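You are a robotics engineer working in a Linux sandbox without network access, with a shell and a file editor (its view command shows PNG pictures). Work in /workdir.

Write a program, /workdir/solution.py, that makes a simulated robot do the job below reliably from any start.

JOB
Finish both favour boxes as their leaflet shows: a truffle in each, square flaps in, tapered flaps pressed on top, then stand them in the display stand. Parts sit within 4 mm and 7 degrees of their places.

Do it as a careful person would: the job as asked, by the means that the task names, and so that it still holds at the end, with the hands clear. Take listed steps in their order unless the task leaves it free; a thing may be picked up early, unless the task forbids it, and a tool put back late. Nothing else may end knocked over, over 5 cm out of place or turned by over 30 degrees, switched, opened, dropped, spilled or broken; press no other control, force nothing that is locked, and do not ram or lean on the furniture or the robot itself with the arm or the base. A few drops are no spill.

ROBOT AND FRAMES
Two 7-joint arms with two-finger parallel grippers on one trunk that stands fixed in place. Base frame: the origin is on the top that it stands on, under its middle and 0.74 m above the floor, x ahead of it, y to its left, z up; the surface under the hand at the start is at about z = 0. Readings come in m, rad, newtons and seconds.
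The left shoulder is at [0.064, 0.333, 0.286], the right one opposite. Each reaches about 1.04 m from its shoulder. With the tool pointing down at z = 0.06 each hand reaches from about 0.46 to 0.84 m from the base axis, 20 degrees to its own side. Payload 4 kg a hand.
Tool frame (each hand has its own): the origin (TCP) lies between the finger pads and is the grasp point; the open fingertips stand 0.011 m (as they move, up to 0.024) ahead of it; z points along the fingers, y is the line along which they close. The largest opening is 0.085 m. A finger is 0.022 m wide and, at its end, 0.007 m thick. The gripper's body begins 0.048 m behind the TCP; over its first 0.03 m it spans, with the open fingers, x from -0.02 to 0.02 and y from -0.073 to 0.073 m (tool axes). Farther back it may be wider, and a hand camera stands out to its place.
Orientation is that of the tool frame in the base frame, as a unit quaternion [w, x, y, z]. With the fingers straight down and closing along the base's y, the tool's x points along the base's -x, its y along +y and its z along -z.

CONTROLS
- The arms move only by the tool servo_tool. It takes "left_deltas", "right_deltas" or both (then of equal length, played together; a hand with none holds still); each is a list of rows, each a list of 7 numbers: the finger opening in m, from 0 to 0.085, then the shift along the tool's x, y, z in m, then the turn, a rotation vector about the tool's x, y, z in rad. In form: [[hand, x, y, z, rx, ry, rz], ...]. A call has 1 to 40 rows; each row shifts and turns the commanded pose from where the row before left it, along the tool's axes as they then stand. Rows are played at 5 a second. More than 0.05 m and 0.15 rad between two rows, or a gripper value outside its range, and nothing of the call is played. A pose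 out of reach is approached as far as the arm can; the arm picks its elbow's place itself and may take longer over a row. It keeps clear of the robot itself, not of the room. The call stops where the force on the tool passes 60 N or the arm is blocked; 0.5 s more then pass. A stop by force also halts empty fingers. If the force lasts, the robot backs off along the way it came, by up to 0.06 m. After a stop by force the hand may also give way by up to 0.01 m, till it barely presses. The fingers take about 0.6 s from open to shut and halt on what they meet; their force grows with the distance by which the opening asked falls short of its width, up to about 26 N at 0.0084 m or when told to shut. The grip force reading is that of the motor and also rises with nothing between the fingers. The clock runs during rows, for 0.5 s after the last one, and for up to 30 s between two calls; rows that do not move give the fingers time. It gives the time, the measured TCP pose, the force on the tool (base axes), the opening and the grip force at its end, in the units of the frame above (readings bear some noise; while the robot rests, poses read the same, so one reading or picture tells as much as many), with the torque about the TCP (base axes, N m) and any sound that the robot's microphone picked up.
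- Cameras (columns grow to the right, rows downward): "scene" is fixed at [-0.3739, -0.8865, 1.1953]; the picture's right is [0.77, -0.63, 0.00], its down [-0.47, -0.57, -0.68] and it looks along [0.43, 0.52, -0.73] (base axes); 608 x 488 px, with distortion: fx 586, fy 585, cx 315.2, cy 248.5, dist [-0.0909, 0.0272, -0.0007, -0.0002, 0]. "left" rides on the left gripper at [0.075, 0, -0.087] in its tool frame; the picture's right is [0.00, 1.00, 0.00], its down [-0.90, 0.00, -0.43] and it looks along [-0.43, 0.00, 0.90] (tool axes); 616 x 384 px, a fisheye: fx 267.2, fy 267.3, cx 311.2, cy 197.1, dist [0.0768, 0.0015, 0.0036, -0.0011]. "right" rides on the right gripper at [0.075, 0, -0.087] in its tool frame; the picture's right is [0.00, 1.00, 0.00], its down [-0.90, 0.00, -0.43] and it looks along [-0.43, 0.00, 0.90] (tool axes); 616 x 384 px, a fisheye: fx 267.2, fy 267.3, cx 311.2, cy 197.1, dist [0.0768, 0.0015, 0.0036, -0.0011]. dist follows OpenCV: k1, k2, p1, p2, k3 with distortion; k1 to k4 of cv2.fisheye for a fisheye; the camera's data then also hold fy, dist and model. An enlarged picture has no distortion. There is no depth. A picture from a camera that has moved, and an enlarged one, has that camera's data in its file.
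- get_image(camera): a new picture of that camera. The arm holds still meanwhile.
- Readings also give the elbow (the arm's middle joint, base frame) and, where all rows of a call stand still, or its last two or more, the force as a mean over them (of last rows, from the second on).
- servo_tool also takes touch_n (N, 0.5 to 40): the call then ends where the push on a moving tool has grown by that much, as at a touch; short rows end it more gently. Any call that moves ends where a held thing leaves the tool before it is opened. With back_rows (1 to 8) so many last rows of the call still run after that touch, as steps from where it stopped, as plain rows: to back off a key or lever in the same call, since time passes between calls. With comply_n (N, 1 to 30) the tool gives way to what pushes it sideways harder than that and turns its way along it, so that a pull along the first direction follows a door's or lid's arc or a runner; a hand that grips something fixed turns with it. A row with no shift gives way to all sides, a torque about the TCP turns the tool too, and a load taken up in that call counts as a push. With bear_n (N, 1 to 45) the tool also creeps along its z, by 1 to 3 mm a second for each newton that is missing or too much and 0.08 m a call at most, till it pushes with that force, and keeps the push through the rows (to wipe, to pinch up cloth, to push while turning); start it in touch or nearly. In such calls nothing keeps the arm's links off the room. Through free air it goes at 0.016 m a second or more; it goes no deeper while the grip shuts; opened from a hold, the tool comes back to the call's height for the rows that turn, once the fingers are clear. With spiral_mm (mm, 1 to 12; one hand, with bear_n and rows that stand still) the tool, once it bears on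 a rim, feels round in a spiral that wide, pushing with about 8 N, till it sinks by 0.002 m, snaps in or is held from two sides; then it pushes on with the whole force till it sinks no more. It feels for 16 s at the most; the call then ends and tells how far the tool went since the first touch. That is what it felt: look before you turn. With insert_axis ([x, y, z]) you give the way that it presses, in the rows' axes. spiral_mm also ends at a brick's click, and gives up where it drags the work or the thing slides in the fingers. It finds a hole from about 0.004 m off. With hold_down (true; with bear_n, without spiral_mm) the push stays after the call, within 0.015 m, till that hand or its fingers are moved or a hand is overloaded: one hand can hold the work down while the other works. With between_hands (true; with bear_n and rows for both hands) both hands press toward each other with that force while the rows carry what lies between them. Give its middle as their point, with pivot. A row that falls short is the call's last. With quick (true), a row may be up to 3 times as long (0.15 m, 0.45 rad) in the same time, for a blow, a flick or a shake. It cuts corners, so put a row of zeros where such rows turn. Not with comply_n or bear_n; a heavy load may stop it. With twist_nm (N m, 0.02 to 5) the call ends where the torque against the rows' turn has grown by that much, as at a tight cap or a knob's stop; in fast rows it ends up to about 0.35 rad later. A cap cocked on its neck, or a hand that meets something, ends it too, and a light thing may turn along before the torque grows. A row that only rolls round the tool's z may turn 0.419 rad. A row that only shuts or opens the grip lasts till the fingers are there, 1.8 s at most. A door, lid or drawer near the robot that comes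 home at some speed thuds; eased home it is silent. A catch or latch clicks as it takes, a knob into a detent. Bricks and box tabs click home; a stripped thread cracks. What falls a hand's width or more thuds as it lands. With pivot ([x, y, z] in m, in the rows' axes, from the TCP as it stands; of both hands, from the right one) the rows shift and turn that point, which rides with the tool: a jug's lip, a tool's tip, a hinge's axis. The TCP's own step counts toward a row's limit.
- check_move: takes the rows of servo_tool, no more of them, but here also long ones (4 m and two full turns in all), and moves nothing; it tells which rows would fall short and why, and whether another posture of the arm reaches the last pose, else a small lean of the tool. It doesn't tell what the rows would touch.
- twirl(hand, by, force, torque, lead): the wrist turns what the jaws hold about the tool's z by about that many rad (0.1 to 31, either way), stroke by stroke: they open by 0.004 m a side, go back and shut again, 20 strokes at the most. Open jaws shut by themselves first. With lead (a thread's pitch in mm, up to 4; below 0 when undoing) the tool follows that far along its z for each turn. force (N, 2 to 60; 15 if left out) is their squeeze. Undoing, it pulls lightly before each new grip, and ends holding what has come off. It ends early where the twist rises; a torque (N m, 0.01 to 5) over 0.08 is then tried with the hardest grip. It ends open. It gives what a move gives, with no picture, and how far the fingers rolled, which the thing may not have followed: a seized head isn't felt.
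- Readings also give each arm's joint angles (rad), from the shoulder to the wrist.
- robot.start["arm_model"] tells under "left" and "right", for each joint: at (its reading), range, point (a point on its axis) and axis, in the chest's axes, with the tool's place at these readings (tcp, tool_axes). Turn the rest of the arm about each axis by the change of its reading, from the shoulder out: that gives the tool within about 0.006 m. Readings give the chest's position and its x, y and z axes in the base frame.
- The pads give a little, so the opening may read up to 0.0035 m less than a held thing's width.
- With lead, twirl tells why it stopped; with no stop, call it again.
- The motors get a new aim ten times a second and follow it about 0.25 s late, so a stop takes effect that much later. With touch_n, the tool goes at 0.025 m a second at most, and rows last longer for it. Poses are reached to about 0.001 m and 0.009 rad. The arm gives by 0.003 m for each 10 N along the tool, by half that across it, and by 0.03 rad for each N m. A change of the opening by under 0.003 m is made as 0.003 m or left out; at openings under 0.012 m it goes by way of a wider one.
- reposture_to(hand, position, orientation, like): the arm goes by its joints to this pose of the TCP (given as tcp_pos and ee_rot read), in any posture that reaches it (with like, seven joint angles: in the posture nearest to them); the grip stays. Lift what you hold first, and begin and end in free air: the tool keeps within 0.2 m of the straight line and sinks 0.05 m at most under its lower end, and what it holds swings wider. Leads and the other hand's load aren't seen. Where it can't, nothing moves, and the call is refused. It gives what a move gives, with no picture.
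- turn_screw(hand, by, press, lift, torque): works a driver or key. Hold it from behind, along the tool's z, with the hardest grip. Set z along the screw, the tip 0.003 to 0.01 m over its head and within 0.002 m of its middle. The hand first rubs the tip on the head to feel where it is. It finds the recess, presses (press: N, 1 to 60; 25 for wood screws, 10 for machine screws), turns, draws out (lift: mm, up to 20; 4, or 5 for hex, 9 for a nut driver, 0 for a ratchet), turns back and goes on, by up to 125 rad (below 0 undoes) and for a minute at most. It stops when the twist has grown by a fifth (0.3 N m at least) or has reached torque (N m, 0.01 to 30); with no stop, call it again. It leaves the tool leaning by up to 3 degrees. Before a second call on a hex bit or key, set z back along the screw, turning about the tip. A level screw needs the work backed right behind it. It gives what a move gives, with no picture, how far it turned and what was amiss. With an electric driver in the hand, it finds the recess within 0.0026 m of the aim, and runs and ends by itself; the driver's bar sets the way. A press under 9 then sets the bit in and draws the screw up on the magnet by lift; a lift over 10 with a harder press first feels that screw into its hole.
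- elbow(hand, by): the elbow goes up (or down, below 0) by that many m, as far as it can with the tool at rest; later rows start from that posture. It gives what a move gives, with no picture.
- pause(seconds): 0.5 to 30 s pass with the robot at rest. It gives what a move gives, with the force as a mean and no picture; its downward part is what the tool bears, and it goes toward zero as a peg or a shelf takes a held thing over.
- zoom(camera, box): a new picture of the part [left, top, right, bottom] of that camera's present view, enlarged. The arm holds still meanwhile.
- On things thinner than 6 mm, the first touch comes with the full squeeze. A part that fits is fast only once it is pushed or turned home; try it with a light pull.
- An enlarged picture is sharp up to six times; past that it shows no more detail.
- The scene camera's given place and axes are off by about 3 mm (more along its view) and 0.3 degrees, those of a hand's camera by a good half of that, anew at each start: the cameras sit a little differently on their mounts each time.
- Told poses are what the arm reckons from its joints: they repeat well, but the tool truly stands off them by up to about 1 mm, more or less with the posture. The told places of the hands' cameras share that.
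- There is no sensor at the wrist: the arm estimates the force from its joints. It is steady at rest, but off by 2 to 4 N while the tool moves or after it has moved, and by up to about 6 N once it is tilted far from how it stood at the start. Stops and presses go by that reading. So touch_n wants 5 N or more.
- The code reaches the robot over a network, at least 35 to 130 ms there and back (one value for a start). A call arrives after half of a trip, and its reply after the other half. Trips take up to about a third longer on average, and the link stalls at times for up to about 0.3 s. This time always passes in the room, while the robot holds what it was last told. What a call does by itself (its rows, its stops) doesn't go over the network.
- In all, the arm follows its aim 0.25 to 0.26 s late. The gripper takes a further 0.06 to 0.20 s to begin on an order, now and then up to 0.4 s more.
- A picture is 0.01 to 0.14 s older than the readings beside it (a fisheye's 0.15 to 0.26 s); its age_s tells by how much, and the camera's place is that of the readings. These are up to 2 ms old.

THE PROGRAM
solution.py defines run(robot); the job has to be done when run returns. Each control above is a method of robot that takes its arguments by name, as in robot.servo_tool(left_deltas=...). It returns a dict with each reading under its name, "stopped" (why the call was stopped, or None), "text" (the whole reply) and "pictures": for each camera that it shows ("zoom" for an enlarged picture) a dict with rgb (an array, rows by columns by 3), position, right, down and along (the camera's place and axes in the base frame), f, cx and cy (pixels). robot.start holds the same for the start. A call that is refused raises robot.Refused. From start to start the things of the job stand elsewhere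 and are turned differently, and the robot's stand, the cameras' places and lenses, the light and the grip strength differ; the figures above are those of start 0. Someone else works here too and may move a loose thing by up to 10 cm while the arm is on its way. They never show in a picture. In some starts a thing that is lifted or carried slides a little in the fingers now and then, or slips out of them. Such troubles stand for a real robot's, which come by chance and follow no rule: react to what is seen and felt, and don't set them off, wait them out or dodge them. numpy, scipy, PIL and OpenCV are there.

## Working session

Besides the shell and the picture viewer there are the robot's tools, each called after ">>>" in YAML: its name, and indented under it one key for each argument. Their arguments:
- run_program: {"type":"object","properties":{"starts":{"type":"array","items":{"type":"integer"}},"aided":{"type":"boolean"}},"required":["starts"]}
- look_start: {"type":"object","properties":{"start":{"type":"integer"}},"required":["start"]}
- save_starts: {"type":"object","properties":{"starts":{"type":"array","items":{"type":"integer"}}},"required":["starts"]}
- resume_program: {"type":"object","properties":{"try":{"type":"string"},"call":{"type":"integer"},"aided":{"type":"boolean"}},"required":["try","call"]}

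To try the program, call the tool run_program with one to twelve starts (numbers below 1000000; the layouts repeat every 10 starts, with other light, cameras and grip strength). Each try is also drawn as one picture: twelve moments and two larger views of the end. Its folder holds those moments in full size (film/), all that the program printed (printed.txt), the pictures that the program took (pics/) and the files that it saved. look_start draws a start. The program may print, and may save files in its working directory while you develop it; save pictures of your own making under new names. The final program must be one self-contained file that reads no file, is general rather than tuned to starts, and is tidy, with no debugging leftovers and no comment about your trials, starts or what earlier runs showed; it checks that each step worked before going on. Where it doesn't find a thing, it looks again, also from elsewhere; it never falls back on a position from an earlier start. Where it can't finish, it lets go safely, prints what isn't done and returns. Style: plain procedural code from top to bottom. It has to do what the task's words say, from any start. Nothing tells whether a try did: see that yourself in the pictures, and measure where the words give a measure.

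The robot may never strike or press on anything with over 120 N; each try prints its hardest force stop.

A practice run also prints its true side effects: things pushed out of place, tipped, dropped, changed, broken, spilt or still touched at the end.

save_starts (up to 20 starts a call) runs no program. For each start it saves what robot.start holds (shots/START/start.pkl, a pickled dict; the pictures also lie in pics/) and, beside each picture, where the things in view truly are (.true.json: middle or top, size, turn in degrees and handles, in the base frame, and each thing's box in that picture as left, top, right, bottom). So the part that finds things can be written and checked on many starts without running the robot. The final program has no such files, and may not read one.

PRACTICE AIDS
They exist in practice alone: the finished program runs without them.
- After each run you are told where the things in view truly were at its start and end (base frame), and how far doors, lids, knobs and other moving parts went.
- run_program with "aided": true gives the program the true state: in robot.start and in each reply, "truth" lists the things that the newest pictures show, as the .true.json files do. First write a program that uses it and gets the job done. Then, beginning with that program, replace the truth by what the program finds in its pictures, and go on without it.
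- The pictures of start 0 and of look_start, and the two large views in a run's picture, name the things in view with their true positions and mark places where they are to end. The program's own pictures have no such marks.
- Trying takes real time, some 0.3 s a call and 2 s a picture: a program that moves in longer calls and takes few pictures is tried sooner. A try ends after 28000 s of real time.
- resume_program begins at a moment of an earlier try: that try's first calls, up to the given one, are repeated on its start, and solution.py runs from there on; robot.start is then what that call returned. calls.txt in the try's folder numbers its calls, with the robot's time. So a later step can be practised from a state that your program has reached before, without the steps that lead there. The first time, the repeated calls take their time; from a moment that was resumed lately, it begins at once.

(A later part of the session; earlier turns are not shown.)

```bash
cd /workdir; cat p1.py
```

```text
"""Fill, close and display two favour boxes.

The left hand drops a truffle into each box. The right hand folds the flaps by
closing its fingers over them, lifts each box by its base and passes it to the
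left hand, which takes it by the mouth and stands it in a well of the stand.
"""
from types import SimpleNamespace

import cv2
import numpy as np
from scipy import ndimage
from scipy.spatial.transform import Rotation

# Sizes of the things, in metres. A box's frame has its origin in the middle of
# the square base, x along the mouth and z from the base to the mouth.
SIDE, BODY, HEIGHT, MOUTH, BORDER, HINGE = 0.0503, 0.100, 0.1225, 0.102, 0.0028, 0.0248
SQUARE_FLAP = (0, 0.0488), (0.0249, 0.0488)  # two edges, each as distance from the hinge and length
TAPERED_FLAP = (0, 0.050), (0.0259, 0.0412)
GLUE_STRIP = (0.009, 0.0445), (0.0185, 0.0445)
CRADLE_TOP, BASE_IN_CRADLE = 0.065, 0.1305
CRADLE_PLAY = [0.01, 0.01, 0.001, 0.02, 0.003, 0.1]  # how a box may lie in the cradle, along and about its axes
WELL, WELL_FLOOR, WELL_SPACING = 0.052, 0.011, 0.130
TRAY_HALF, TRAY_WALL, TRAY_FLOOR, TRAY_RIM = np.array([0.070, 0.040]), 0.004, 0.004, 0.012
TRUFFLE_WIDTH, TRUFFLE_HEIGHT = 0.024, 0.022

# Flap angles (square, square, tapered, tapered) at each stage; 0 is upright.
STAGES = {"open": np.radians([5.5, 5.5, -15.5, -15.5]),
          "squares in": np.radians([90, 90, -15.5, -15.5]),
          "closed": ()}

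UP = np.array([0.0, 0.0, 1.0])


# ---------------------------------------------------------------- geometry

def unit(vector):
    return np.asarray(vector, float) / np.linalg.norm(vector)


def rotation(vector):
    return Rotation.from_rotvec(vector).as_matrix()


def turn_between(first, second):
    """The rotation vector from one orientation to another, in the first one's axes."""
    return Rotation.from_matrix(first.T @ second).as_rotvec()


def frame(z, x):
    """Axes with this z, and with x as near as possible to the given one."""
    z = unit(z)
    x = unit(x - z * np.dot(x, z))
    return np.column_stack([x, np.cross(z, x), z])


def level(degrees):
    return np.array([np.cos(np.radians(degrees)), np.sin(np.radians(degrees)), 0.0])


def heading(vector):
    return np.degrees(np.arctan2(vector[1], vector[0]))


def down(degrees):
    """Axes with z down and x (a hand's camera side) toward this heading."""
    return frame(-UP, level(degrees))


def nearest_turn(degrees, wanted, period):
    """The heading that equals `degrees` but for whole periods and lies nearest to `wanted`."""
    return wanted + (degrees - wanted + period / 2) % period - period / 2


def at_height(point, z):
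    return np.array([point[0], point[1], z])


def tip_length(opening):
    """How far the fingertips stand ahead of the TCP: they swing on links as they close."""
    return np.sqrt(0.0575 ** 2 - (opening / 2 - 0.0055) ** 2) - 0.033


# ---------------------------------------------------------------- pictures

def project(picture, points):
    points = np.asarray(points, float) - picture["position"]
    x, y, z = (points @ picture[axis] for axis in ("right", "down", "along"))
    if picture.get("model") == "fisheye":
        radius = np.hypot(x, y) + 1e-9
        angle = np.arctan2(radius, z)
        scale = angle * np.polyval([*picture["dist"][::-1], 1], angle ** 2) / radius
    else:
        scale = 1 / np.maximum(z, 1e-3)
    return np.stack([picture["cx"] + picture["f"] * x * scale,
                     picture["cy"] + picture.get("fy", picture["f"]) * y * scale], -1)


def on_plane(picture, pixels, z):
    """Where the rays through these pixels meet the level plane at height z."""
    focal = [picture["f"], picture.get("fy", picture["f"])]
    flat = (np.reshape(pixels, (-1, 2)) - [picture["cx"], picture["cy"]]) / focal
    if picture.get("model") == "fisheye":
        flat = cv2.fisheye.undistortPoints(flat[:, None], np.eye(3), np.array(picture["dist"], float))[:, 0]
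    rays = flat[:, :1] * picture["right"] + flat[:, 1:] * picture["down"] + picture["along"]
    return picture["position"] + rays * (z - picture["position"][2]) / np.minimum(rays[:, 2:], -1e-3)


def colour(picture, name):
    """How strongly each pixel has the named colour, whatever its brightness: 0 to about 1."""
    if name not in picture:
        r, g, b = cv2.split(cv2.GaussianBlur(picture["rgb"].astype(np.float32), (0, 0), 0.8))
        excess = {"red": (r - 2 * g + np.minimum(b, r)) / 0.45,
                  "green": np.minimum(g - r, 2.5 * (g - b)) / 0.22,
                  "gold": (np.minimum(g, r) - b) / 0.36,
                  "blue": (b - g) / 0.10}[name]
        picture[name] = np.clip(excess / (r + g + b + 20), 0, 1)
    return picture[name]


def read(image, pixels):
    """The image's values at these pixels; 0 outside of it."""
    return ndimage.map_coordinates(image, [pixels[..., 1], pixels[..., 0]], order=1, output=np.float32)


# ---------------------------------------------------------------- shapes
# A shape is a list of layers, painted in order; a layer is a list of polygons
# (corners, 1 if it has the thing's colour else 0), seen only from the side on
# which their corners run anticlockwise.

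def facing(corners, outward):
    corners = np.array(corners, float)
    normal = np.cross(corners[1] - corners[0], corners[2] - corners[0])
    return corners if normal @ outward > 0 else corners[::-1]


def inset(triangle, margin):
    lengths = np.linalg.norm(np.roll(triangle, 1, 0) - np.roll(triangle, 2, 0), axis=1)
    centre = lengths @ triangle / lengths.sum()
    radius = np.linalg.norm(np.cross(triangle[1] - triangle[0], triangle[2] - triangle[0])) / lengths.sum()
    return centre + (triangle - centre) * (1 - margin / radius)


def both_sides(corners):
    return [(np.array(corners), 1), (np.array(corners)[::-1], 1)]


def flap_polygon(index, angle, edges):
    outward = level((-45, 135, 45, -135)[index])
    hinge, along = np.cross(UP, outward), -np.sin(angle) * outward - np.cos(angle) * UP
    (near, near_length), (far, far_length) = edges
    corners = [outward * HINGE + along * distance + hinge * length / 2 for distance, length in
               ((near, near_length), (near, -near_length), (far, -far_length), (far, far_length))]
    return facing(corners, np.cos(angle) * outward - np.sin(angle) * UP)


def box_shape(flaps=()):
    """Red card with patterned panels; without flap angles, a closed box."""
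    corner, end = SIDE / np.sqrt(2), MOUTH / 2
    body = both_sides([[end, 0, BODY], [-end, 0, BODY], [-end, 0, HEIGHT], [end, 0, HEIGHT]])
    body.append((facing([level(angle) * corner for angle in (0, 90, 180, 270)], -UP), 1))
    for y in (-1, 1):
        panels = [[[x * corner, 0, 0], [0, y * corner, 0], [x * end, 0, BODY]] for x in (-1, 1)]
        for panel in panels + [[[0, y * corner, 0], [end, 0, BODY], [-end, 0, BODY]]]:
            panel = facing(panel, [0, y, 0])
            body += [(panel, 1), (inset(panel, BORDER), 0)]
    layers = [body]
    for index, angle in enumerate(flaps):
        if index < 2:
            glue = flap_polygon(index, angle, GLUE_STRIP)
            layers.append(both_sides(flap_polygon(index, angle, SQUARE_FLAP)) + [(glue, 0)])
        else:
            layers.append(both_sides(flap_polygon(index, angle, TAPERED_FLAP)))
    return layers


def well_shape(_=()):
    """A well's green floor: a square with its diagonals along x and y."""
    return [both_sides([level(angle) * WELL / np.sqrt(2) for angle in (0, 90, 180, 270)])]


def outline(corners):
    """Points about 2 mm apart round a polygon, and the way the edge runs at each."""
    points, ways = [], []
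    for start, end in zip(corners, np.roll(corners, -1, 0)):
        count = int(np.linalg.norm(end - start) / 0.00203) + 1
        points.append(np.linspace(start, end, count, endpoint=False))
        ways.append(np.tile(unit(end - start), (count, 1)))
    return np.vstack(points), np.vstack(ways)


def finger_hulls(picture):
    """The pixels that the fingers of the camera's own hand cover, as convex hulls."""
    position, axes, opening = picture["hand"]
    tip = tip_length(opening)
    for side in (-1, 1):
        for sections in ([(0.012, 0.009, tip + 0.001), (0.015, 0.022, tip - 0.04)],
                         [(0.021, 0.035, tip - 0.04), (0.021, 0.05, -0.05)]):
            corners = [[x * half, side * (opening / 2 + y), z] for half, thick, z in sections
                       for x in (-1, 1) for y in (-0.001, thick)]
            pixels = project(picture, position + np.array(corners) @ axes.T)
            yield cv2.convexHull(np.clip(pixels, -5000, 5000).astype(np.int32))


def expected_edges(picture, layers, pose, lowest):
    """Which outline points lie on a colour edge in this picture, and the way into the colour there."""
    position, axes = pose
    eye = (picture["position"] - position) @ axes
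    label = np.zeros(picture["rgb"].shape[:2], np.uint8)
    order = layers[:1] + sorted(layers[1:], key=lambda layer: -np.linalg.norm(layer[0][0].mean(0) - eye))
    for corners, value in (polygon for layer in order for polygon in layer):
        if np.cross(corners[1] - corners[0], corners[2] - corners[0]) @ (eye - corners[0]) > 0:
            pixels = project(picture, position + outline(corners)[0] @ axes.T)
            cv2.fillPoly(label, [np.round(np.clip(pixels, -5000, 5000) * 8).astype(np.int32)], value, shift=3)
    label = label.astype(np.float32) + 1
    for hull in finger_hulls(picture):
        cv2.fillConvexPoly(label, hull, 0)
    points, ways = (np.vstack(part) for part in zip(*(outline(c) for layer in layers for c, _ in layer)))
    points = position + points @ axes.T
    pixels = project(picture, points)
    tangent = project(picture, points + 0.001 * ways @ axes.T) - pixels
    tangent /= np.linalg.norm(tangent, axis=1, keepdims=True) + 1e-9
    normal = tangent[:, ::-1] * [1, -1]
    sides = np.array([[read(label, pixels + across * normal + along * tangent) for along in (-3, 3)]
                      for across in (-1.6, 1.6)])
    step = (sides[1] - sides[0]).mean(0)
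    chosen = np.flatnonzero((np.abs(step) > 0.75) & (sides.min((0, 1)) > 0.99) & (points[:, 2] > lowest))
    return chosen, points[chosen], normal[chosen] * np.sign(step[chosen])[:, None]


def pixel_size(picture, points):
    return np.linalg.norm(points - picture["position"], axis=-1) / picture["f"]


def find_edges(picture, name, points, inward, reach):
    """How many pixels inward of each point the colour sets in; nan where it doesn't within reach."""
    size = pixel_size(picture, points)[:, None]
    span = max(3, int(1.5 * reach / size.mean()))
    steps = np.arange(-span - 2, span + 3)
    profile = read(colour(picture, name), project(picture, points)[:, None] + steps[:, None] * inward[:, None])
    width = max(1.0, 0.0003 / size.mean())
    slope = ndimage.gaussian_filter1d(profile, width, axis=1, order=1, mode="nearest") * width * 2.5
    peaks = (slope >= np.roll(slope, 1, 1)) & (slope >= np.roll(slope, -1, 1)) & (slope > 0.2)
    rating = (peaks * slope * np.exp(-0.5 * (steps / span * 1.5) ** 2))[:, 2:-2]
    best, rows = rating.argmax(1) + 2, np.arange(len(points))
    before, top, after = (slope[rows, best + k] for k in (-1, 0, 1))
    return np.where(rating.max(1) > 0, steps[best] + (after - before) / (4 * top - 2 * before - 2 * after + 1e-6), np.nan)


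def best_shift(picture, name, layers, pose, shifts, lowest=-1):
    """Of these shifts of the pose, the one that puts the shape's edges best onto the colour's."""
    _, points, inward = expected_edges(picture, layers, pose, lowest)
    if len(points) < 10:
        return shifts[0], 0.0
    gap = max(1.0, 0.0015 / pixel_size(picture, points).mean())
    image = cv2.GaussianBlur(colour(picture, name), (0, 0), 0.7 * gap)
    pixels = project(picture, points[None, ::2] + shifts[:, None])
    scores = (read(image, pixels + gap * inward[::2]) - read(image, pixels - gap * inward[::2])).mean(1)
    return shifts[scores.argmax()], scores.max()


def grid(reach, step):
    line = np.arange(-reach, reach + step / 2, step)
    return np.array([[x, y, 0] for x in line for y in line])


def fit(pictures, name, shape, pose, spread, flaps=(), basis=None, camera_spread=0.0, lowest=-1):
    """Fit a shape to the colour edges in the pictures.

    `spread` tells how far the pose may be off, along and about the axes of `basis`
    (its own if none is given). The flap angles are fitted too, and with
    `camera_spread` the camera's offset on its hand. `match` is the share of the
    edge points that lie where they should, `support` their lead over the others.
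    """
    basis = pose[1] if basis is None else basis
    spread = np.r_[spread, [camera_spread] * 3, [0.1] * len(flaps)]
    free = np.flatnonzero(spread)
    change = np.zeros(len(spread))

    def posed(change, mount=np.zeros((3, 3))):
        return pose[0] + basis @ change[:3] - mount @ change[6:9], rotation(basis @ change[3:6]) @ pose[1]

    def all_points(change):
        return np.vstack([outline(corners)[0] for layer in shape(flaps + change[9:]) for corners, _ in layer])

    matching, count = 0, 1
    for reach in (0.004, 0.0028, 0.002, 0.0014, 0.001, 0.001):
        trials = [change] + [change + 1e-4 * np.eye(len(change))[k] for k in free]
        outlines = [all_points(change)] * (len(trials) - len(flaps))
        outlines += [all_points(trial) for trial in trials[len(outlines):]]
        slopes, misses = [], []
        for picture in pictures:
            poses = [posed(trial, picture["hand"][1]) for trial in trials]
            chosen, points, inward = expected_edges(picture, shape(flaps + change[9:]), poses[0], lowest)
            if len(chosen) < 20:
                continue
            size = pixel_size(picture, points)
            places = np.array([(project(picture, position + local[chosen] @ axes.T) * inward).sum(1) * size
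                               for (position, axes), local in zip(poses, outlines)])
            slopes.append((places[1:] - places[0]).T / 1e-4)
            misses.append(find_edges(picture, name, points, inward, reach) * size)
        if not misses:
            break
        slopes, misses = np.vstack(slopes), np.concatenate(misses)
        found = np.isfinite(misses)
        slopes, misses, step = slopes[found], misses[found], np.zeros(len(free))
        for _ in range(4):
            weights = 1 / (1 + ((misses - slopes @ step) / (0.4 * reach)) ** 2) ** 2 / (0.0006 + 0.3 * reach) ** 2
            step = np.linalg.solve((slopes.T * weights) @ slopes + np.diag(spread[free] ** -2),
                                   (slopes.T * weights) @ misses - change[free] / spread[free] ** 2)
        change[free] += step
        matching, count = (np.abs(misses - slopes @ step) < 0.0007).sum(), len(found)
    return SimpleNamespace(pose=posed(change), flaps=flaps + change[9:], offset=change[6:9],
                           match=matching / count, support=2 * matching - count)


# ---------------------------------------------------------------- things in a picture

def on_work_top(point):
    return -0.03 < point[0] < 0.38 and -0.5 < point[1] < 0.35


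def patches(picture, name, least):
    mask = (colour(picture, name) > least).astype(np.uint8)
    contours = cv2.findContours(mask, cv2.RETR_EXTERNAL, cv2.CHAIN_APPROX_NONE)[0]
    return [cv2.convexHull(contour) for contour in contours if len(contour) > 15]


def rectangles(picture, name, z, size):
    """Middle and long side's heading of the coloured rectangles of this size that lie at height z."""
    for least in (0.35, 0.2, 0.5):
        found = []
        for patch in patches(picture, name, least):
            corners = (on_plane(picture, patch, z)[:, :2] * 1000).astype(np.float32)
            middle, sides, angle = cv2.minAreaRect(corners)
            middle = at_height(np.array(middle) / 1000, z)
            if (np.abs(np.sort(sides)[::-1] / 1000 - size).max() < 0.009 and on_work_top(middle)
                    and cv2.contourArea(corners) > 0.8 * np.prod(sides)):
                found.append((middle, angle + 90 * (sides[1] > sides[0])))
        if found:
            return found
    return []


def tray_in(picture):
    for middle, angle in rectangles(picture, "blue", TRAY_RIM - 0.003, 2 * TRAY_HALF):
        return middle, frame(UP, level(angle))
    return None


def floor_under(points, tray, margin=0.0):
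    """The height of the top, the tray's floor or its rim (widened by the margin) under each point."""
    if tray is None:
        return np.zeros(len(points))
    outside = (np.abs((points - tray[0]) @ tray[1])[:, :2] - TRAY_HALF).max(1)
    return np.select([outside > margin, outside > -TRAY_WALL - margin], [0.0, TRAY_RIM], TRAY_FLOOR)


def truffles_in(picture, tray):
    """The middles of the round golden things of a truffle's size."""
    found = []
    for patch in patches(picture, "gold", 0.5):
        moments = cv2.moments(patch)
        if moments["m00"] < 0.6 * np.pi * cv2.minEnclosingCircle(patch)[1] ** 2:
            continue
        pixel = np.array([moments["m10"], moments["m01"]]) / moments["m00"]
        floor = min(floor_under(on_plane(picture, pixel, TRUFFLE_HEIGHT / 2), tray)[0], TRAY_FLOOR)
        middle = on_plane(picture, pixel, floor + TRUFFLE_HEIGHT / 2)[0]
        width = 2 * np.sqrt(moments["m00"] / np.pi) * pixel_size(picture, middle)
        if 0.55 < width / TRUFFLE_WIDTH < 1.25 and on_work_top(middle):
            found.append(middle)
    return found


def truffle_inside(picture, pose):
    """Whether gold gleams in the opening of a box; the red card has no more green in it than blue."""
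    pixels = project(picture, pose[0] + grid(0.02, 0.0005) @ (pose[1] @ rotation(UP * np.pi / 4)).T)
    red, green, blue = (read(channel, pixels) for channel in cv2.split(picture["rgb"]))
    return ((green > 1.5 * blue + 15) & (red > green)).mean() > 0.003


def red_spots(picture, z):
    """The places at height z in which the picture shows about a box's worth of red, reddest first."""
    cells = np.stack(np.meshgrid(np.arange(-0.02, 0.34, 0.004), np.arange(-0.45, 0.35, 0.004), z), -1)[:, :, 0]
    amount = ndimage.gaussian_filter(read(colour(picture, "red"), project(picture, cells)), 4)
    peaks = (amount == ndimage.maximum_filter(amount, 17)) & (amount > 0.25)
    return cells[peaks][np.argsort(-amount[peaks])]


def cradled_box_in(picture, middle, headings, reach):
    """The best fit of a box that stands base up near this place, with its stage."""
    fits = []
    for stage, flaps in STAGES.items():
        guesses = []
        for angle in headings:
            shift, score = best_shift(picture, "red", box_shape(flaps), (middle, down(angle)),
                                      grid(reach, 0.002), CRADLE_TOP)
            guesses.append((score, middle + shift, down(angle)))
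        for _, *pose in sorted(guesses, key=lambda guess: -guess[0])[:2]:
            fits.append(fit([picture], "red", box_shape, pose, CRADLE_PLAY, flaps, lowest=CRADLE_TOP))
            fits[-1].stage = stage
    return max(fits, key=lambda box: box.support)
```

```bash
cd /workdir; cat p0.py; cat p2.py | head -420
```

```text
# ---------------------------------------------------------------- poses

WIDE_OPEN, TRUFFLE_OPEN, TRUFFLE_LOOSE, TRUFFLE_SHUT = 0.085, 0.036, 0.031, 0.020
CLEAR = 0.205  # at this height a hand passes over the open boxes
ACROSS_SQUARES, ACROSS_TAPERS = 135, 45  # the hand's heading from a box's mouth
HAND_BALLS = np.array([[0, 0.045, -0.06, 0.022], [0, -0.045, -0.06, 0.022], [0, 0, -0.11, 0.042],
                       [0, 0, -0.17, 0.046], [0, 0, -0.24, 0.046], [0, 0, -0.31, 0.05],
                       [0.075, 0, -0.095, 0.026], [0.058, 0.025, -0.15, 0.025], [0.058, -0.025, -0.15, 0.025]])


def pointing_down(x, y, z, degrees, lean=0):
    return np.array([x, y, z]), down(degrees) @ rotation([0, np.radians(lean), 0])


REST = {"left": pointing_down(0.32, 0.42, 0.38, -90), "right": pointing_down(0.22, -0.65, 0.35, -90)}
POSTURE = {"left": [-0.1, -0.16, 0.15, 1.77, 0, 1.53, 1.8], "right": [-0.8, 0.1, 0.3, 1.6, 0, 1.4, -0.4]}
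WAY_IN = {"left": [pointing_down(0.30, 0.15, 0.38, -90), pointing_down(0.25, 0.05, 0.30, -90)],
          "right": [pointing_down(0.30, -0.40, 0.38, -60), pointing_down(0.22, -0.05, 0.30, -20)]}
CRADLE_VIEWS = {"left": [pointing_down(0.24, 0.11, 0.30, -170), pointing_down(0.22, -0.03, 0.36, 0),
                         pointing_down(0.20, 0.10, 0.30, -90)],
                "right": [pointing_down(0.16, 0.10, 0.30, 0), pointing_down(0.18, 0.0, 0.30, 45),
                          pointing_down(0.20, 0.15, 0.28, -45)]}
TRUFFLE_VIEWS = [pointing_down(0.13, -0.13, 0.22, -90), pointing_down(0.22, -0.15, 0.26, -170),
                 pointing_down(0.22, -0.03, 0.36, 0), pointing_down(0.24, 0.11, 0.30, -170)]
STAND_VIEWS = [pointing_down(0.23, -0.02, 0.33, -90, 20), pointing_down(0.23, -0.12, 0.30, -90, 25),
               pointing_down(0.23, 0.06, 0.33, -90, 20)]

# A box's pose in the tool's frame when it is held by its base, and by the band at its mouth.
BASE_HOLD = np.array([0, 0, -0.003]), rotation(UP * np.radians(225))
BAND_AXES = rotation([0, np.radians(-20), 0]) @ frame(-UP, level(0))
BAND_HOLD = np.array([0, 0, 0.009]) - BAND_AXES[:, 2] * HEIGHT, BAND_AXES
JAW_PLAY = [0.005, 0.001, 0.005, 0.01, 0.1, 0.01]  # how a held box may shift, along and about the tool's axes
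OFFERED = np.array([0.32, -0.03, 0.46]), frame(np.array([0, 1, 0.18]), UP)


# ---------------------------------------------------------------- the robot

class Trouble(Exception):
    """A step did not go as it should."""


def connect(robot):
    """What the program keeps track of: the last reply, and for each hand its aim and camera."""
    bot = SimpleNamespace(robot=robot, reply=robot.start, clicks=0,
                          aim={}, opening={}, camera={}, camera_offset={}, shoulder={})
    for hand in ("left", "right"):
        position, axes = bot.aim[hand] = measured(bot, hand)
        picture = robot.start["pictures"][hand]
        bot.opening[hand] = min(width(bot, hand), WIDE_OPEN)
        bot.camera[hand] = {**picture, "position": (picture["position"] - position) @ axes,
                            **{axis: picture[axis] @ axes for axis in ("right", "down", "along")}}
        bot.camera_offset[hand] = np.zeros(3)
        bot.shoulder[hand] = np.add(robot.start["chest position"], robot.start["arm_model"][hand]["point"][0])
    return bot


def measured(bot, hand):
    w, x, y, z = bot.reply[f"{hand}_ee_rot"]
    return np.array(bot.reply[f"{hand}_tcp_pos"]), Rotation.from_quat([x, y, z, w]).as_matrix()


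def width(bot, hand):
    return bot.reply[f"{hand}_gripper_width"]


def rows_through(start, poses, opening, step=0.04, turn=0.12):
    rows = []
    for (position, axes), (end, end_axes) in zip([start, *poses], poses):
        twist = turn_between(axes, end_axes)
        count = int(max(np.linalg.norm(end - position) / step, np.linalg.norm(twist) / turn)) + 1
        rows += [np.r_[opening, (end - position) @ axes @ rotation(twist * k / count) / count, twist / count].tolist()
                 for k in range(count)]
    return rows


def in_reach(bot, hand, *poses):
    rows = rows_through(bot.aim[hand], poses, bot.opening[hand], 0.1, 0.3)
    return "every row is in reach" in bot.robot.check_move(**{f"{hand}_deltas": rows})["text"]


def move(bot, hand, *poses, opening=None, step=0.04, touch=None):
    """Go in straight lines through the poses. With `touch`, tell whether that push ended the move."""
    opening = bot.opening[hand] = bot.opening[hand] if opening is None else opening
    rows = rows_through(bot.aim[hand], poses, opening, step) + [[opening] + [0.0] * 6] * 2
    options = {"touch_n": touch} if touch else {}
    for first in range(0, len(rows), 40):
        bot.reply = bot.robot.servo_tool(**{f"{hand}_deltas": rows[first:first + 40]}, **options)
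        bot.clicks += bot.reply["text"].count("click")
        stopped = bot.reply["stopped"]
        if stopped or "out of reach" in bot.reply["text"]:
            bot.aim[hand] = measured(bot, hand)
            if touch and "as much as was asked" in (stopped or ""):
                return True
            raise Trouble(f"the {hand} hand stopped short ({stopped or 'out of reach'})")
    # The rows are relative, so what is known of the aim drifts; in free air the readings correct it.
    (position, axes), (reached, reached_axes) = poses[-1], measured(bot, hand)
    if np.linalg.norm(bot.reply[f"{hand}_ft_force"]) < 4:
        position = (position + reached) / 2
        axes = axes @ rotation(turn_between(axes, reached_axes) / 4)
    bot.aim[hand] = position, axes
    return False


def grip(bot, hand, opening):
    move(bot, hand, bot.aim[hand], opening=opening)
    return width(bot, hand)


def advanced(pose, distance):
    """The pose, shifted along its own z."""
    return pose[0] + pose[1][:, 2] * distance, pose[1]


def raised(pose, z):
    """The pose, lifted to at least this height."""
    return at_height(pose[0], max(z, pose[0][2])), pose[1]


def look(bot, hand, point=None, radius=0.05):
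    """A picture from a hand's camera: whole, or enlarged round a point."""
    position, axes = measured(bot, hand)
    camera = bot.camera[hand]
    if point is None:
        picture = bot.robot.get_image(camera=hand)["pictures"][hand]
    else:
        point = (point - position) @ axes
        size = np.array(camera["rgb"].shape[1::-1])
        half = np.clip(radius / pixel_size(camera, point), 32, 150)
        middle = np.clip(project(camera, point), half, size - half)
        box = np.r_[middle - half, middle + half].astype(int).tolist()
        picture = bot.robot.zoom(camera=hand, box=box)["pictures"]["zoom"]
    return {**picture, "position": picture["position"] + axes @ bot.camera_offset[hand],
            "hand": (position, axes, width(bot, hand))}


def unfold(bot, hand):
    """Rise and draw back from the start, then take the arm's working posture at its rest."""
    position, axes = bot.aim[hand]
    move(bot, hand, (at_height(position - [0.04, 0, 0], max(position[2], 0.38)), axes))
    position, axes = REST[hand]
    x, y, z, w = Rotation.from_matrix(axes).as_quat().tolist()
    bot.reply = bot.robot.reposture_to(hand=hand, position=position.tolist(), orientation=[w, x, y, z],
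                                       like=POSTURE[hand])
    bot.aim[hand] = measured(bot, hand)


def rest(bot, hand):
    if np.linalg.norm(bot.aim[hand][0] - REST[hand][0]) > 0.01:
        move(bot, hand, raised(bot.aim[hand], CLEAR), *WAY_IN[hand][::-1], REST[hand])


def go(bot, hand, pose, opening=None):
    """Travel to a pose above everything on the top, from wherever the hand is."""
    at_rest = np.linalg.norm(bot.aim[hand][0] - REST[hand][0]) < 0.01
    route = WAY_IN[hand] if at_rest else [raised(bot.aim[hand], CLEAR)]
    if np.linalg.norm(turn_between(route[-1][1], pose[1])) > 2:
        route = route + [((route[-1][0] + raised(pose, CLEAR)[0]) / 2, WAY_IN[hand][-1][1])]
    move(bot, hand, *route, raised(pose, CLEAR), pose, opening=opening)


def with_retries(step, bot, *arguments, tries=4):
    for _ in range(tries - 1):
        try:
            return step(bot, *arguments)
        except Trouble as trouble:
            print(f"Trying again: {trouble}.")
    return step(bot, *arguments)


# ---------------------------------------------------------------- finding the boxes

def search_cradle(bot, hand, count):
    """Look from one viewpoint after another till this many boxes are seen base up; farthest left first."""
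    for viewpoint in CRADLE_VIEWS[hand]:
        go(bot, hand, viewpoint)
        boxes = []
        for spot in red_spots(look(bot, hand), BASE_IN_CRADLE + 0.01)[:count + 2]:
            picture = look(bot, hand, at_height(spot, 0.115), 0.08)
            box = cradled_box_in(picture, at_height(spot, BASE_IN_CRADLE), range(-180, 0, 10), 0.02)
            if box.match > 0.55 and all(np.linalg.norm(box.pose[0] - other.pose[0]) > SIDE for other in boxes):
                boxes.append(box)
            if len(boxes) == count:
                return sorted(boxes, key=lambda box: -box.pose[0][1])
    raise Trouble("the boxes are not to be seen in their cradle")


def mouth_heading(box):
    return nearest_turn(heading(box.pose[1][:, 0]), -90, 180)


def inspect(bot, hand, boxes, index, viewpoint, opening=None):
    """Bring a box's record up to date from close by; `viewpoint` gives the hand's pose for a box."""
    for _ in range(3):
        box = boxes[index]
        pose = viewpoint(box)
        go(bot, hand, pose, opening)
        picture = look(bot, hand, box.pose[0], 0.05)
        seen = cradled_box_in(picture, at_height(box.pose[0], BASE_IN_CRADLE), [mouth_heading(box)], 0.016)
        if seen.match < 0.6:
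            boxes[:] = search_cradle(bot, hand, len(boxes))
            continue
        seen.picture = picture
        boxes[index] = seen
        if np.linalg.norm(seen.pose[0] - box.pose[0]) < 0.012:
            return seen
    raise Trouble("a box is not where it was seen")


def calibrate(bot, hand, boxes, index, viewpoints):
    """Find how the camera truly sits on the hand, from views of one box with the hand turned differently."""
    views = [inspect(bot, hand, boxes, index, viewpoint, WIDE_OPEN) for viewpoint in viewpoints]
    both = fit([view.picture for view in views], "red", box_shape, views[-1].pose, CRADLE_PLAY,
               STAGES[views[-1].stage], camera_spread=0.003, lowest=CRADLE_TOP)
    if both.match > 0.6 and np.abs(both.offset).max() < 0.006:
        bot.camera_offset[hand] = bot.camera_offset[hand] + both.offset


# ---------------------------------------------------------------- truffles

def camera_over(box):
    """The left hand's pose that puts its camera straight over a box."""
    return at_height(box.pose[0] + [0.075, 0, 0], CLEAR), down(-170)


def fingers_over(box):
    """The left hand's pose over a box, its fingers toward the tapered flaps."""
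    return at_height(box.pose[0] + [0.01, -0.02, 0], CLEAR), down(mouth_heading(box) + 45)


def search_truffles(bot):
    for viewpoint in TRUFFLE_VIEWS:
        go(bot, "left", viewpoint, TRUFFLE_OPEN)
        picture = look(bot, "left")
        tray = tray_in(picture)
        truffles = truffles_in(picture, tray)
        if truffles:
            return truffles, tray
    raise Trouble("no truffle is to be seen")


def room_for_hand(bot, pose, boxes):
    """The least gap between the hand, as a string of balls, and the top, boxes, cradle and right arm."""
    balls, radii = pose[0] + HAND_BALLS[:, :3] @ pose[1].T, HAND_BALLS[:, 3]
    posts = [(bot.shoulder["right"], 0.05, 0.2), (bot.shoulder["right"], 0.075, 1.0)]
    for box in boxes:
        posts += [(box.pose[0], 0.05, 0.16), (box.pose[0], 0.085, CRADLE_TOP)]
    gaps = [balls[:, 2] - radii]
    for middle, radius, top in posts:
        across = np.linalg.norm(balls[:, :2] - middle[:2], axis=1) - radius
        gap = np.hypot(np.maximum(across, 0), np.maximum(balls[:, 2] - top, 0)) - radii
        gaps.append(gap[balls[:, 2] > 0.2] if top == 1.0 else gap)
    return np.concatenate(gaps).min()


def deepest_pinch(truffle, axes, tray):
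    """Where the fingertips get farthest round a truffle above the floor and rim: cover, tip, swept points."""
    swept = np.array([[x, side * (TRUFFLE_OPEN / 2 + y), z] for x in np.linspace(-0.011, 0.011, 5)
                      for side in (-1, 1) for y in (-0.006, -0.001, 0.004, 0.008) for z in (0, -0.006, -0.012)])
    options = [(min(depth, 0.011 - abs(aside)), aside, depth) for aside in (0, 0.004, -0.004, 0.008, -0.008)
               for depth in np.arange(0.008, -0.0035, -0.001)]
    for cover, aside, depth in sorted(options, key=lambda option: abs(option[1]) / 5 - option[0]):
        tip = truffle + axes @ [aside, 0, depth]
        points = tip + swept @ axes.T
        if (points[:, 2] - floor_under(points, tray, 0.003)).min() > 0.0009:
            return cover, tip, points
    return -np.inf, tip, points


def truffle_grasps(bot, truffle, others, tray, boxes):
    """Poses for pinching a truffle, best first, each with how far the pads reach past its middle."""
    grasps = []
    for angle in range(-180, 31, 15):
        for lean in (0, -15, 15, -25, 25, 35, 45):
            axes = down(angle) @ rotation([0, np.radians(lean), 0])
            cover, tip, points = deepest_pinch(truffle, axes, tray)
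            pose = advanced((tip, axes), -tip_length(TRUFFLE_WIDTH))
            room = room_for_hand(bot, pose, boxes)
            apart = all(np.linalg.norm((points - other)[:, :2], axis=1).min() > 0.016 for other in others)
            if np.isfinite(cover) and room > 0.003 and apart:
                rating = 1000 * min(cover, 0.007) - abs(lean) / 12 - abs(angle + 90) / 100 + 300 * min(room - 0.025, 0)
                grasps.append((rating, pose, cover))
    return [grasp[1:] for grasp in sorted(grasps, key=lambda grasp: -grasp[0])]


def pinch_truffle(bot, boxes):
    """Close the left fingers on a truffle; gives the depth of the grip, the truffle's place and the others'."""
    truffles, tray = search_truffles(bot)
    truffle, *others = sorted(truffles, key=lambda place: -place[1])
    for pose, depth in truffle_grasps(bot, truffle, others, tray, boxes):
        if in_reach(bot, "left", advanced(pose, -0.1), pose):
            break
    else:
        raise Trouble("the truffle is out of reach")
    move(bot, "left", advanced(pose, -0.1))
    for back in (0.06, 0.024):
        move(bot, "left", advanced(pose, -back), step=0.02, touch=8)
        shifts = [seen - truffle for seen in truffles_in(look(bot, "left", truffle, 0.035), tray)]
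        shift = min(shifts, key=np.linalg.norm, default=None)
        if shift is None or np.linalg.norm(shift) > 0.007:
            move(bot, "left", advanced(pose, -0.1))
            raise Trouble("the truffle is no longer in its place")
    pose = pose[0] + at_height(shift, 0), pose[1]
    if move(bot, "left", advanced(pose, -0.02), pose, step=0.005, touch=6):
        depth -= (pose[0] - bot.aim["left"][0]) @ pose[1][:, 2] + 0.001
        move(bot, "left", advanced(bot.aim["left"], -0.001))
    if depth < -0.004 or grip(bot, "left", TRUFFLE_SHUT) < TRUFFLE_SHUT + 0.0015:
        move(bot, "left", advanced(bot.aim["left"], -0.1), opening=TRUFFLE_OPEN, step=0.02)
        raise Trouble("the fingers missed the truffle")
    return depth, truffle, others, tray


def pick_truffle(bot, boxes):
    """Lift a truffle. One that the tray's rim keeps the fingers from is first drawn away from the rim."""
    depth, truffle, others, tray = pinch_truffle(bot, boxes)
    if depth < 0.004 and tray is not None and floor_under(truffle[None], tray)[0] > 0:
        places = [at_height(tray[0] + tray[1][:, 0] * along, truffle[2]) for along in (-0.03, 0, 0.03)]
        free = [place for place in places if all(np.linalg.norm(place - other) > 0.045 for other in others)]
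        place = min(free or places, key=lambda place: np.linalg.norm(place - truffle - [0, 0.03, 0]))
        position, axes = bot.aim["left"]
        move(bot, "left", (position + 0.002 * UP, axes), (position + place - truffle + 0.002 * UP, axes), step=0.008)
        grip(bot, "left", TRUFFLE_OPEN)
        move(bot, "left", advanced(bot.aim["left"], -0.1), step=0.02)
        pinch_truffle(bot, boxes)
    move(bot, "left", advanced(bot.aim["left"], -0.1), step=0.02)


def release_truffle(bot, box):
    """Lower the truffle between the flaps and let it go; close to its shoulder the hand has to lean."""
    away = unit(at_height(box.pose[0] - bot.shoulder["left"], 0))
    for lean in (0, 10, 20):
        axes = rotation(np.cross(UP, away) * np.radians(lean)) @ down(mouth_heading(box) + 45)
        low = advanced((box.pose[0] + 0.02 * UP, axes), -0.016)
        high = low[0] + 0.04 * UP, axes
        if in_reach(bot, "left", high, (low[0] - 0.01 * away - 0.005 * UP, axes)):
            break
    move(bot, "left", high)
    move(bot, "left", low, step=0.01)
    grip(bot, "left", TRUFFLE_LOOSE)
    move(bot, "left", high, step=0.02)


def holds_truffle(bot):
    return bot.opening["left"] == TRUFFLE_SHUT and width(bot, "left") > TRUFFLE_SHUT + 0.0015


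def fill(bot, boxes, index):
    if not holds_truffle(bot):
        box = inspect(bot, "left", boxes, index, camera_over, TRUFFLE_OPEN)
        if truffle_inside(box.picture, box.pose):
            return
        pick_truffle(bot, boxes)
    box = inspect(bot, "left", boxes, index, fingers_over)
    if not holds_truffle(bot):
        raise Trouble("the truffle slipped from the fingers")
    release_truffle(bot, box)
    box = inspect(bot, "left", boxes, index, camera_over, TRUFFLE_OPEN)
    if not truffle_inside(box.picture, box.pose):
        raise Trouble("the truffle is not in the box")


# ---------------------------------------------------------------- flaps

def fingertips_at(box, turn, opening, height):
    """The right hand's pose with its fingertips at this height over a box's base."""
    position = at_height(box.pose[0], BASE_IN_CRADLE + height + tip_length(opening))
    return position, down(mouth_heading(box) + turn)


def across_squares(box):
    return fingertips_at(box, ACROSS_SQUARES, WIDE_OPEN, 0.06)


def across_tapers(box):
    return fingertips_at(box, ACROSS_TAPERS, WIDE_OPEN, 0.06)


def fold(bot, box, turn, openings, height, press):
    """Straddle two flaps, fold them in by closing the fingers just over the base, and press them down."""
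    move(bot, "right", fingertips_at(box, turn, openings[0], 0.04), opening=openings[0])
    if move(bot, "right", fingertips_at(box, turn, openings[0], height), step=0.005, touch=8):
        move(bot, "right", fingertips_at(box, turn, openings[0], 0.04))
        raise Trouble("the fingers met a flap on their way down")
    for opening in openings[1:]:
        move(bot, "right", fingertips_at(box, turn, opening, height), opening=opening)
    move(bot, "right", fingertips_at(box, turn, openings[-1], -press), step=0.002)
    move(bot, "right", fingertips_at(box, turn, openings[-1], 0.04), step=0.01)


def fold_squares(bot, boxes, index):
    for press in (0.0015, 0.0025):
        clicks = bot.clicks
        box = inspect(bot, "right", boxes, index, across_squares, WIDE_OPEN)
        fold(bot, box, ACROSS_SQUARES, (0.064, 0.055, 0.045, 0.036), 0.005, press)
        box = inspect(bot, "right", boxes, index, across_tapers, WIDE_OPEN)
        flat = box.stage == "squares in" and np.degrees(box.flaps[:2]).min() > 80
        if flat and bot.clicks - clicks >= 2:
            return
    if not flat:
        raise Trouble("the square flaps do not stay in")


def fold_tapers(bot, boxes, index):
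    for press in (0.0015, 0.0025):
        clicks = bot.clicks
        box = inspect(bot, "right", boxes, index, across_tapers, WIDE_OPEN)
        fold(bot, box, ACROSS_TAPERS, (0.08, 0.067, 0.053, 0.04, 0.016), 0.0065, press)
        box = inspect(bot, "right", boxes, index, across_tapers, WIDE_OPEN)
        if box.stage == "closed" and bot.clicks - clicks >= 2:
            return
    if box.stage != "closed":
        raise Trouble("the tapered flaps do not stay down")


# ---------------------------------------------------------------- turning a box over

def ridden(pose, local):
    """Where a pose that is given in another one's frame lies."""
    return pose[0] + pose[1] @ local[0], pose[1] @ local[1]


def inverse(pose):
    return -pose[0] @ pose[1], pose[1].T


def held_box(bot, hand, hold, radius):
    """Fit the box in a hand; `hold` is its last known pose in the tool's frame. Gives that pose anew."""
    tool = measured(bot, hand)
    guess = ridden(tool, hold)
    picture = look(bot, hand, advanced(guess, 0.02 if hand == "right" else 0.04)[0], radius)
    fits = [fit([picture], "red", box_shape, (guess[0] + tool[1] @ [x, 0, z], guess[1]), JAW_PLAY, basis=tool[1])
            for x, z in ((0, 0), (0, 0.006), (0, 0.012), (0.006, 0), (-0.006, 0))]
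    best = max(fits, key=lambda box: box.support)
    if best.match < 0.5:
        raise Trouble(f"the box is not in the {hand} hand as it should be")
    return ridden(inverse(tool), best.pose)


def lift_box(bot, boxes):
    """Take the nearest box out of the cradle by the sides of its base."""
    box = inspect(bot, "right", boxes, -1, across_tapers, WIDE_OPEN)
    pose = at_height(box.pose[0], BASE_IN_CRADLE - 0.003), down(mouth_heading(box) + ACROSS_TAPERS)
    if move(bot, "right", pose, opening=0.07, step=0.015, touch=8):
        raise Trouble("the fingers met the box on their way down")
    if not SIDE - 0.002 < grip(bot, "right", SIDE - 0.0025) < SIDE + 0.007:
        grip(bot, "right", 0.07)
        raise Trouble("the fingers missed the box")
    move(bot, "right", raised(pose, 0.16), step=0.01)
    move(bot, "right", raised(pose, 0.28))
    return held_box(bot, "right", BASE_HOLD, 0.05)


def pass_box(bot, hold):
    """Hold the box out mouth first with the right hand, and take it by its band with the left."""
```

```bash
cd /workdir; cat p2.py | sed -n 418,520p; cat dev.py; cat lg.sh
```

```text
def pass_box(bot, hold):
    """Hold the box out mouth first with the right hand, and take it by its band with the left."""
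    move(bot, "right", (np.array([0.27, -0.05, 0.38]), down(-45)), ridden(OFFERED, inverse(BASE_HOLD)))
    move(bot, "left", advanced(ridden(OFFERED, inverse(BAND_HOLD)), -0.06), opening=0.04)
    box = ridden(measured(bot, "right"), held_box(bot, "right", hold, 0.05))
    seen = fit([look(bot, "left", advanced(box, 0.08)[0], 0.08)], "red", box_shape, box,
               [0.002, 0.003, 0.001, 0.02, 0.01, 0.02])
    pose = ridden(seen.pose if seen.match > 0.5 else box, inverse(BAND_HOLD))
    move(bot, "left", advanced(pose, -0.03), opening=0.03)
    move(bot, "left", pose, step=0.015)
    if not 0.0006 < grip(bot, "left", 0.0) < 0.006:
        move(bot, "left", advanced(pose, -0.06), opening=0.03)
        raise Trouble("the left fingers missed the box's band")
    grip(bot, "right", 0.08)
    move(bot, "right", advanced(bot.aim["right"], -0.06))
    move(bot, "right", WAY_IN["right"][0], REST["right"])


# ---------------------------------------------------------------- the stand

def search_wells(bot, count):
    """The stand's empty wells, farthest first, as poses with x along the stand."""
    for viewpoint in STAND_VIEWS:
        move(bot, "left", viewpoint)
        wells = sorted(rectangles(look(bot, "left"), "green", WELL_FLOOR, [WELL, WELL]), key=lambda well: well[0][1])
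        if len(wells) == count:
            along = heading(wells[0][0] - wells[1][0]) if count == 2 else -90
            return [(middle, frame(UP, level(nearest_turn(angle + 45, along, 90)))) for middle, angle in wells]
    raise Trouble("the stand's wells are not to be seen")


def well_in(picture, well):
    shift, _ = best_shift(picture, "green", well_shape(), well, grid(0.02, 0.002))
    return fit([picture], "green", well_shape, (well[0] + shift, well[1]), [0.005, 0.005, 0, 0, 0, 0.1])


def seat_box(bot, count):
    """Lower the held box into the farthest of the empty wells, and let it go there."""
    well, hold = search_wells(bot, count)[0], BAND_HOLD
    for back, height in ((0.04, 0.06), (0.025, 0.025)):
        hover = well[0] + well[1] @ [-back, 0, height], well[1]
        move(bot, "left", ridden(hover, inverse(hold)))
        hold = held_box(bot, "left", hold, 0.07)
        seen = well_in(look(bot, "left", well[0], 0.06), well)
        if seen.match < 0.3:
            move(bot, "left", raised(bot.aim["left"], 0.22))
            raise Trouble("the well is no longer in its place")
        well = seen.pose
    seated = ridden(well, inverse(hold))
    move(bot, "left", (seated[0] + 0.02 * UP, seated[1]), step=0.015)
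    move(bot, "left", (seated[0] - 0.005 * UP, seated[1]), step=0.002, touch=5)
    if bot.aim["left"][0][2] > seated[0][2] + 0.005:
        move(bot, "left", raised(bot.aim["left"], 0.22), step=0.015)
        raise Trouble("the box did not sink into the well")
    grip(bot, "left", 0.03)
    move(bot, "left", raised(bot.aim["left"], 0.2), step=0.015)
    return well


def check_seated(bot, well):
    seen = fit([look(bot, "left", well[0] + 0.04 * UP, 0.07)], "red", box_shape, well,
               [0.004, 0.004, 0.002, 0.05, 0.05, 0.1])
    offset = np.linalg.norm(seen.pose[0] - well[0])
    turn = np.degrees(np.linalg.norm(turn_between(well[1], seen.pose[1])))
    if seen.match < 0.5 or offset > 0.004 or turn > 5:
        raise Trouble("a box does not stand true in its well")


# ---------------------------------------------------------------- the job

def run(robot):
    bot = connect(robot)
    unfold(bot, "right")
    unfold(bot, "left")
    boxes = search_cradle(bot, "left", 2)
    calibrate(bot, "left", boxes, 1, (fingers_over, camera_over))
    for index in (0, 1):
        with_retries(fill, bot, boxes, index, tries=6)
    rest(bot, "left")
    calibrate(bot, "right", boxes, 1, (across_tapers, across_squares))
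    for index in (1, 0):
        with_retries(fold_squares, bot, boxes, index)
    for index in (0, 1):
        with_retries(fold_tapers, bot, boxes, index)
    while boxes:
        hold = with_retries(lift_box, bot, boxes)
        pass_box(bot, hold)
        well = with_retries(seat_box, bot, len(boxes))
        check_seated(bot, well)
        boxes.pop()
        rest(bot, "left")
    print("Both boxes are filled, closed and standing in the stand.")


# ---- dev hooks
import builtins, pickle, traceback
np.set_printoptions(precision=1, suppress=True, linewidth=250)
DATA=[]; K={}; LOG=open('log.txt','a')
def log(*a): builtins.print(*a,file=LOG,flush=True)
def print(*a): builtins.print(*a); log('PRINT',*a)
def upd(r):
    groups={}
    for x in r.get('truth') or []: groups.setdefault(x['name'],[]).append(x)
    for n,g in groups.items():
        if 'shirt' in n: continue
        old=K.setdefault(n,[]); want=2 if n in('favour box','wrapped truffle') else 1; used=set()
        for x in sorted(g,key=lambda x:min([np.linalg.norm(np.subtract(x['centre'],o['centre'])) for o in old] or [0])):
            d=[np.linalg.norm(np.subtract(x['centre'],o['centre'])) if i not in used else 9 for i,o in enumerate(old)]
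            if len(old)<want and (not d or min(d)>0.02): old.append(x); used.add(len(old)-1); continue
            i=int(np.argmin(d)); used.add(i)
            if d[i]>0.006 and 'flap' not in n and x['centre'][2]<(0.02 if 'truffle' in n else 0.09): log('   MOVED',n,old[i]['centre'],old[i]['yaw'],'->',x['centre'],x['yaw'],x['tilt'])
            old[i]=x
def truebox(near):
    out=[]
    for which in('first','second'):
        try:
            g=lambda n:np.array(K[f'{which} favour box {n} flap'][0]['pivot']); ax=lambda n:np.array(K[f'{which} favour box {n} flap'][0]['axis'])
            c=(g('front square')+g('back square')+g('front tapered')+g('back tapered'))/4
            z=unit(np.cross(ax('front square')-ax('back square'),ax('front tapered')-ax('back tapered'))); ce=min([np.array(x['centre']) for x in K['favour box']],key=lambda p:np.linalg.norm(p-c))
            if z@(ce-c)<0: z=-z
            out.append((c,frame(z,rotation(z*np.pi/4)@unit(g('front square')-g('back square'))),[K[f'{which} favour box {a} {b} flap'][0]['now'] for b in('square','tapered') for a in('front','back')]))
        except KeyError: pass
    return min(out,key=lambda o:np.linalg.norm(o[0]-near)) if out else None
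def boxerr(pose):
    tr=truebox(pose[0])
    if tr is None: return ''
    return f"err base {(pose[0]-tr[0])*1000} mouth {(pose[0]+pose[1][:,2]*HEIGHT-tr[0]-tr[1][:,2]*HEIGHT)*1000} roll {np.degrees(pose[1][:,0]@tr[1][:,1]):.1f} {tr[2]}"
class Spy:
    def __init__(s,robot): s.r=robot; s.start=robot.start; s.Refused=robot.Refused; s.n=0; upd(robot.start)
    def __getattr__(s,name):
        def f(**k):
            s.n+=1
            try: r=getattr(s.r,name)(**k)
            except s.Refused as e: log(s.n,name,'REFUSED',e); raise
            upd(r)
            if name in('servo_tool','reposture_to'):
                h=k.get('hand') or ('left' if 'left_deltas' in k else 'right')
                ex=[l for l in r['text'].split('\n') if not l.startswith(('t:','left_','right_','chest','right joints','left joints'))]
                log(f"{s.n} t{r['t']:.0f} {h[0]}",np.array(r[h+'_tcp_pos'])*1000,'F',np.array(r[h+'_ft_force']),f"w{r[h+'_gripper_width']*1000:.1f} g{r[h+'_grasp_force']:.0f}",np.array(r[h+'_joint angles']),*ex,*(['STOP',r['stopped']] if r['stopped'] else []))
            if name=='check_move' and 'every row is in reach' not in r['text']: log(s.n,'check',r['text'][:90].replace('\n',' '))
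            return r
        return f
def wrap(name,after):
    f=globals()[name]
    def g(*a,**k):
        r=f(*a,**k)
        try: after(r,*a,**k)
        except Exception: log(traceback.format_exc())
        return r
    globals()[name]=g
def rec(r,bot,hand,*a):
    import inspect as I
    DATA.append(dict(tag=I.stack()[2].function,n=bot.robot.n,hand=hand,pic={k:(cv2.imencode('.png',v)[1] if k=='rgb' else v) for k,v in r.items()},K={k:list(v) for k,v in K.items()}))
wrap('look',rec)
wrap('cradled_box_in',lambda r,*a:log('   box',len(DATA)-1,r.stage,f'{r.match:.2f}',r.support,r.pose[0]*1000,np.degrees(r.flaps),boxerr(r.pose)))
wrap('calibrate',lambda r,bot,hand,*a:log('   calib',hand,bot.camera_offset[hand]*1000))
wrap('truffles_in',lambda r,*a:log('   truffles',len(DATA)-1,[(t*1000).round().tolist() for t in r],'true',[x['centre'] for x in K.get('wrapped truffle',[])]))
wrap('pinch_truffle',lambda r,*a:log('   pinch depth',round(r[0]*1000,1)))
wrap('held_box',lambda r,bot,hand,*a:log('   held',len(DATA)-1,hand,r[0]*1000,np.degrees(turn_between((BASE_HOLD if hand=='right' else BAND_HOLD)[1],r[1])),'match',f'{max(FITS[-5:],key=lambda b:b.support).match:.2f}',boxerr(ridden(measured(bot,hand),r))))
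FITS=[]
def fitlog(r,*a,**k):
    import inspect as I
    FITS.append(r); c=I.stack()[2].function
    if c in('pass_box','check_seated','calibrate','well_in'): log('   fit',len(DATA)-1,c,f'{r.match:.2f}',r.pose[0]*1000,f'{heading(r.pose[1][:,0]):.1f}',boxerr(r.pose) if c!='well_in' else [(x['centre'],x['yaw']) for x in K.get('display stand',[])])
wrap('fit',fitlog)
_run=run
def run(robot):
    try: _run(Spy(robot))
    except Exception: log(traceback.format_exc()); builtins.print(traceback.format_exc()[-300:])
    finally: pickle.dump(DATA,open('data.pkl','wb'))
#!/bin/bash
cut -c1-220 runs/$1*/log.txt | sed 's/  */ /g'
```

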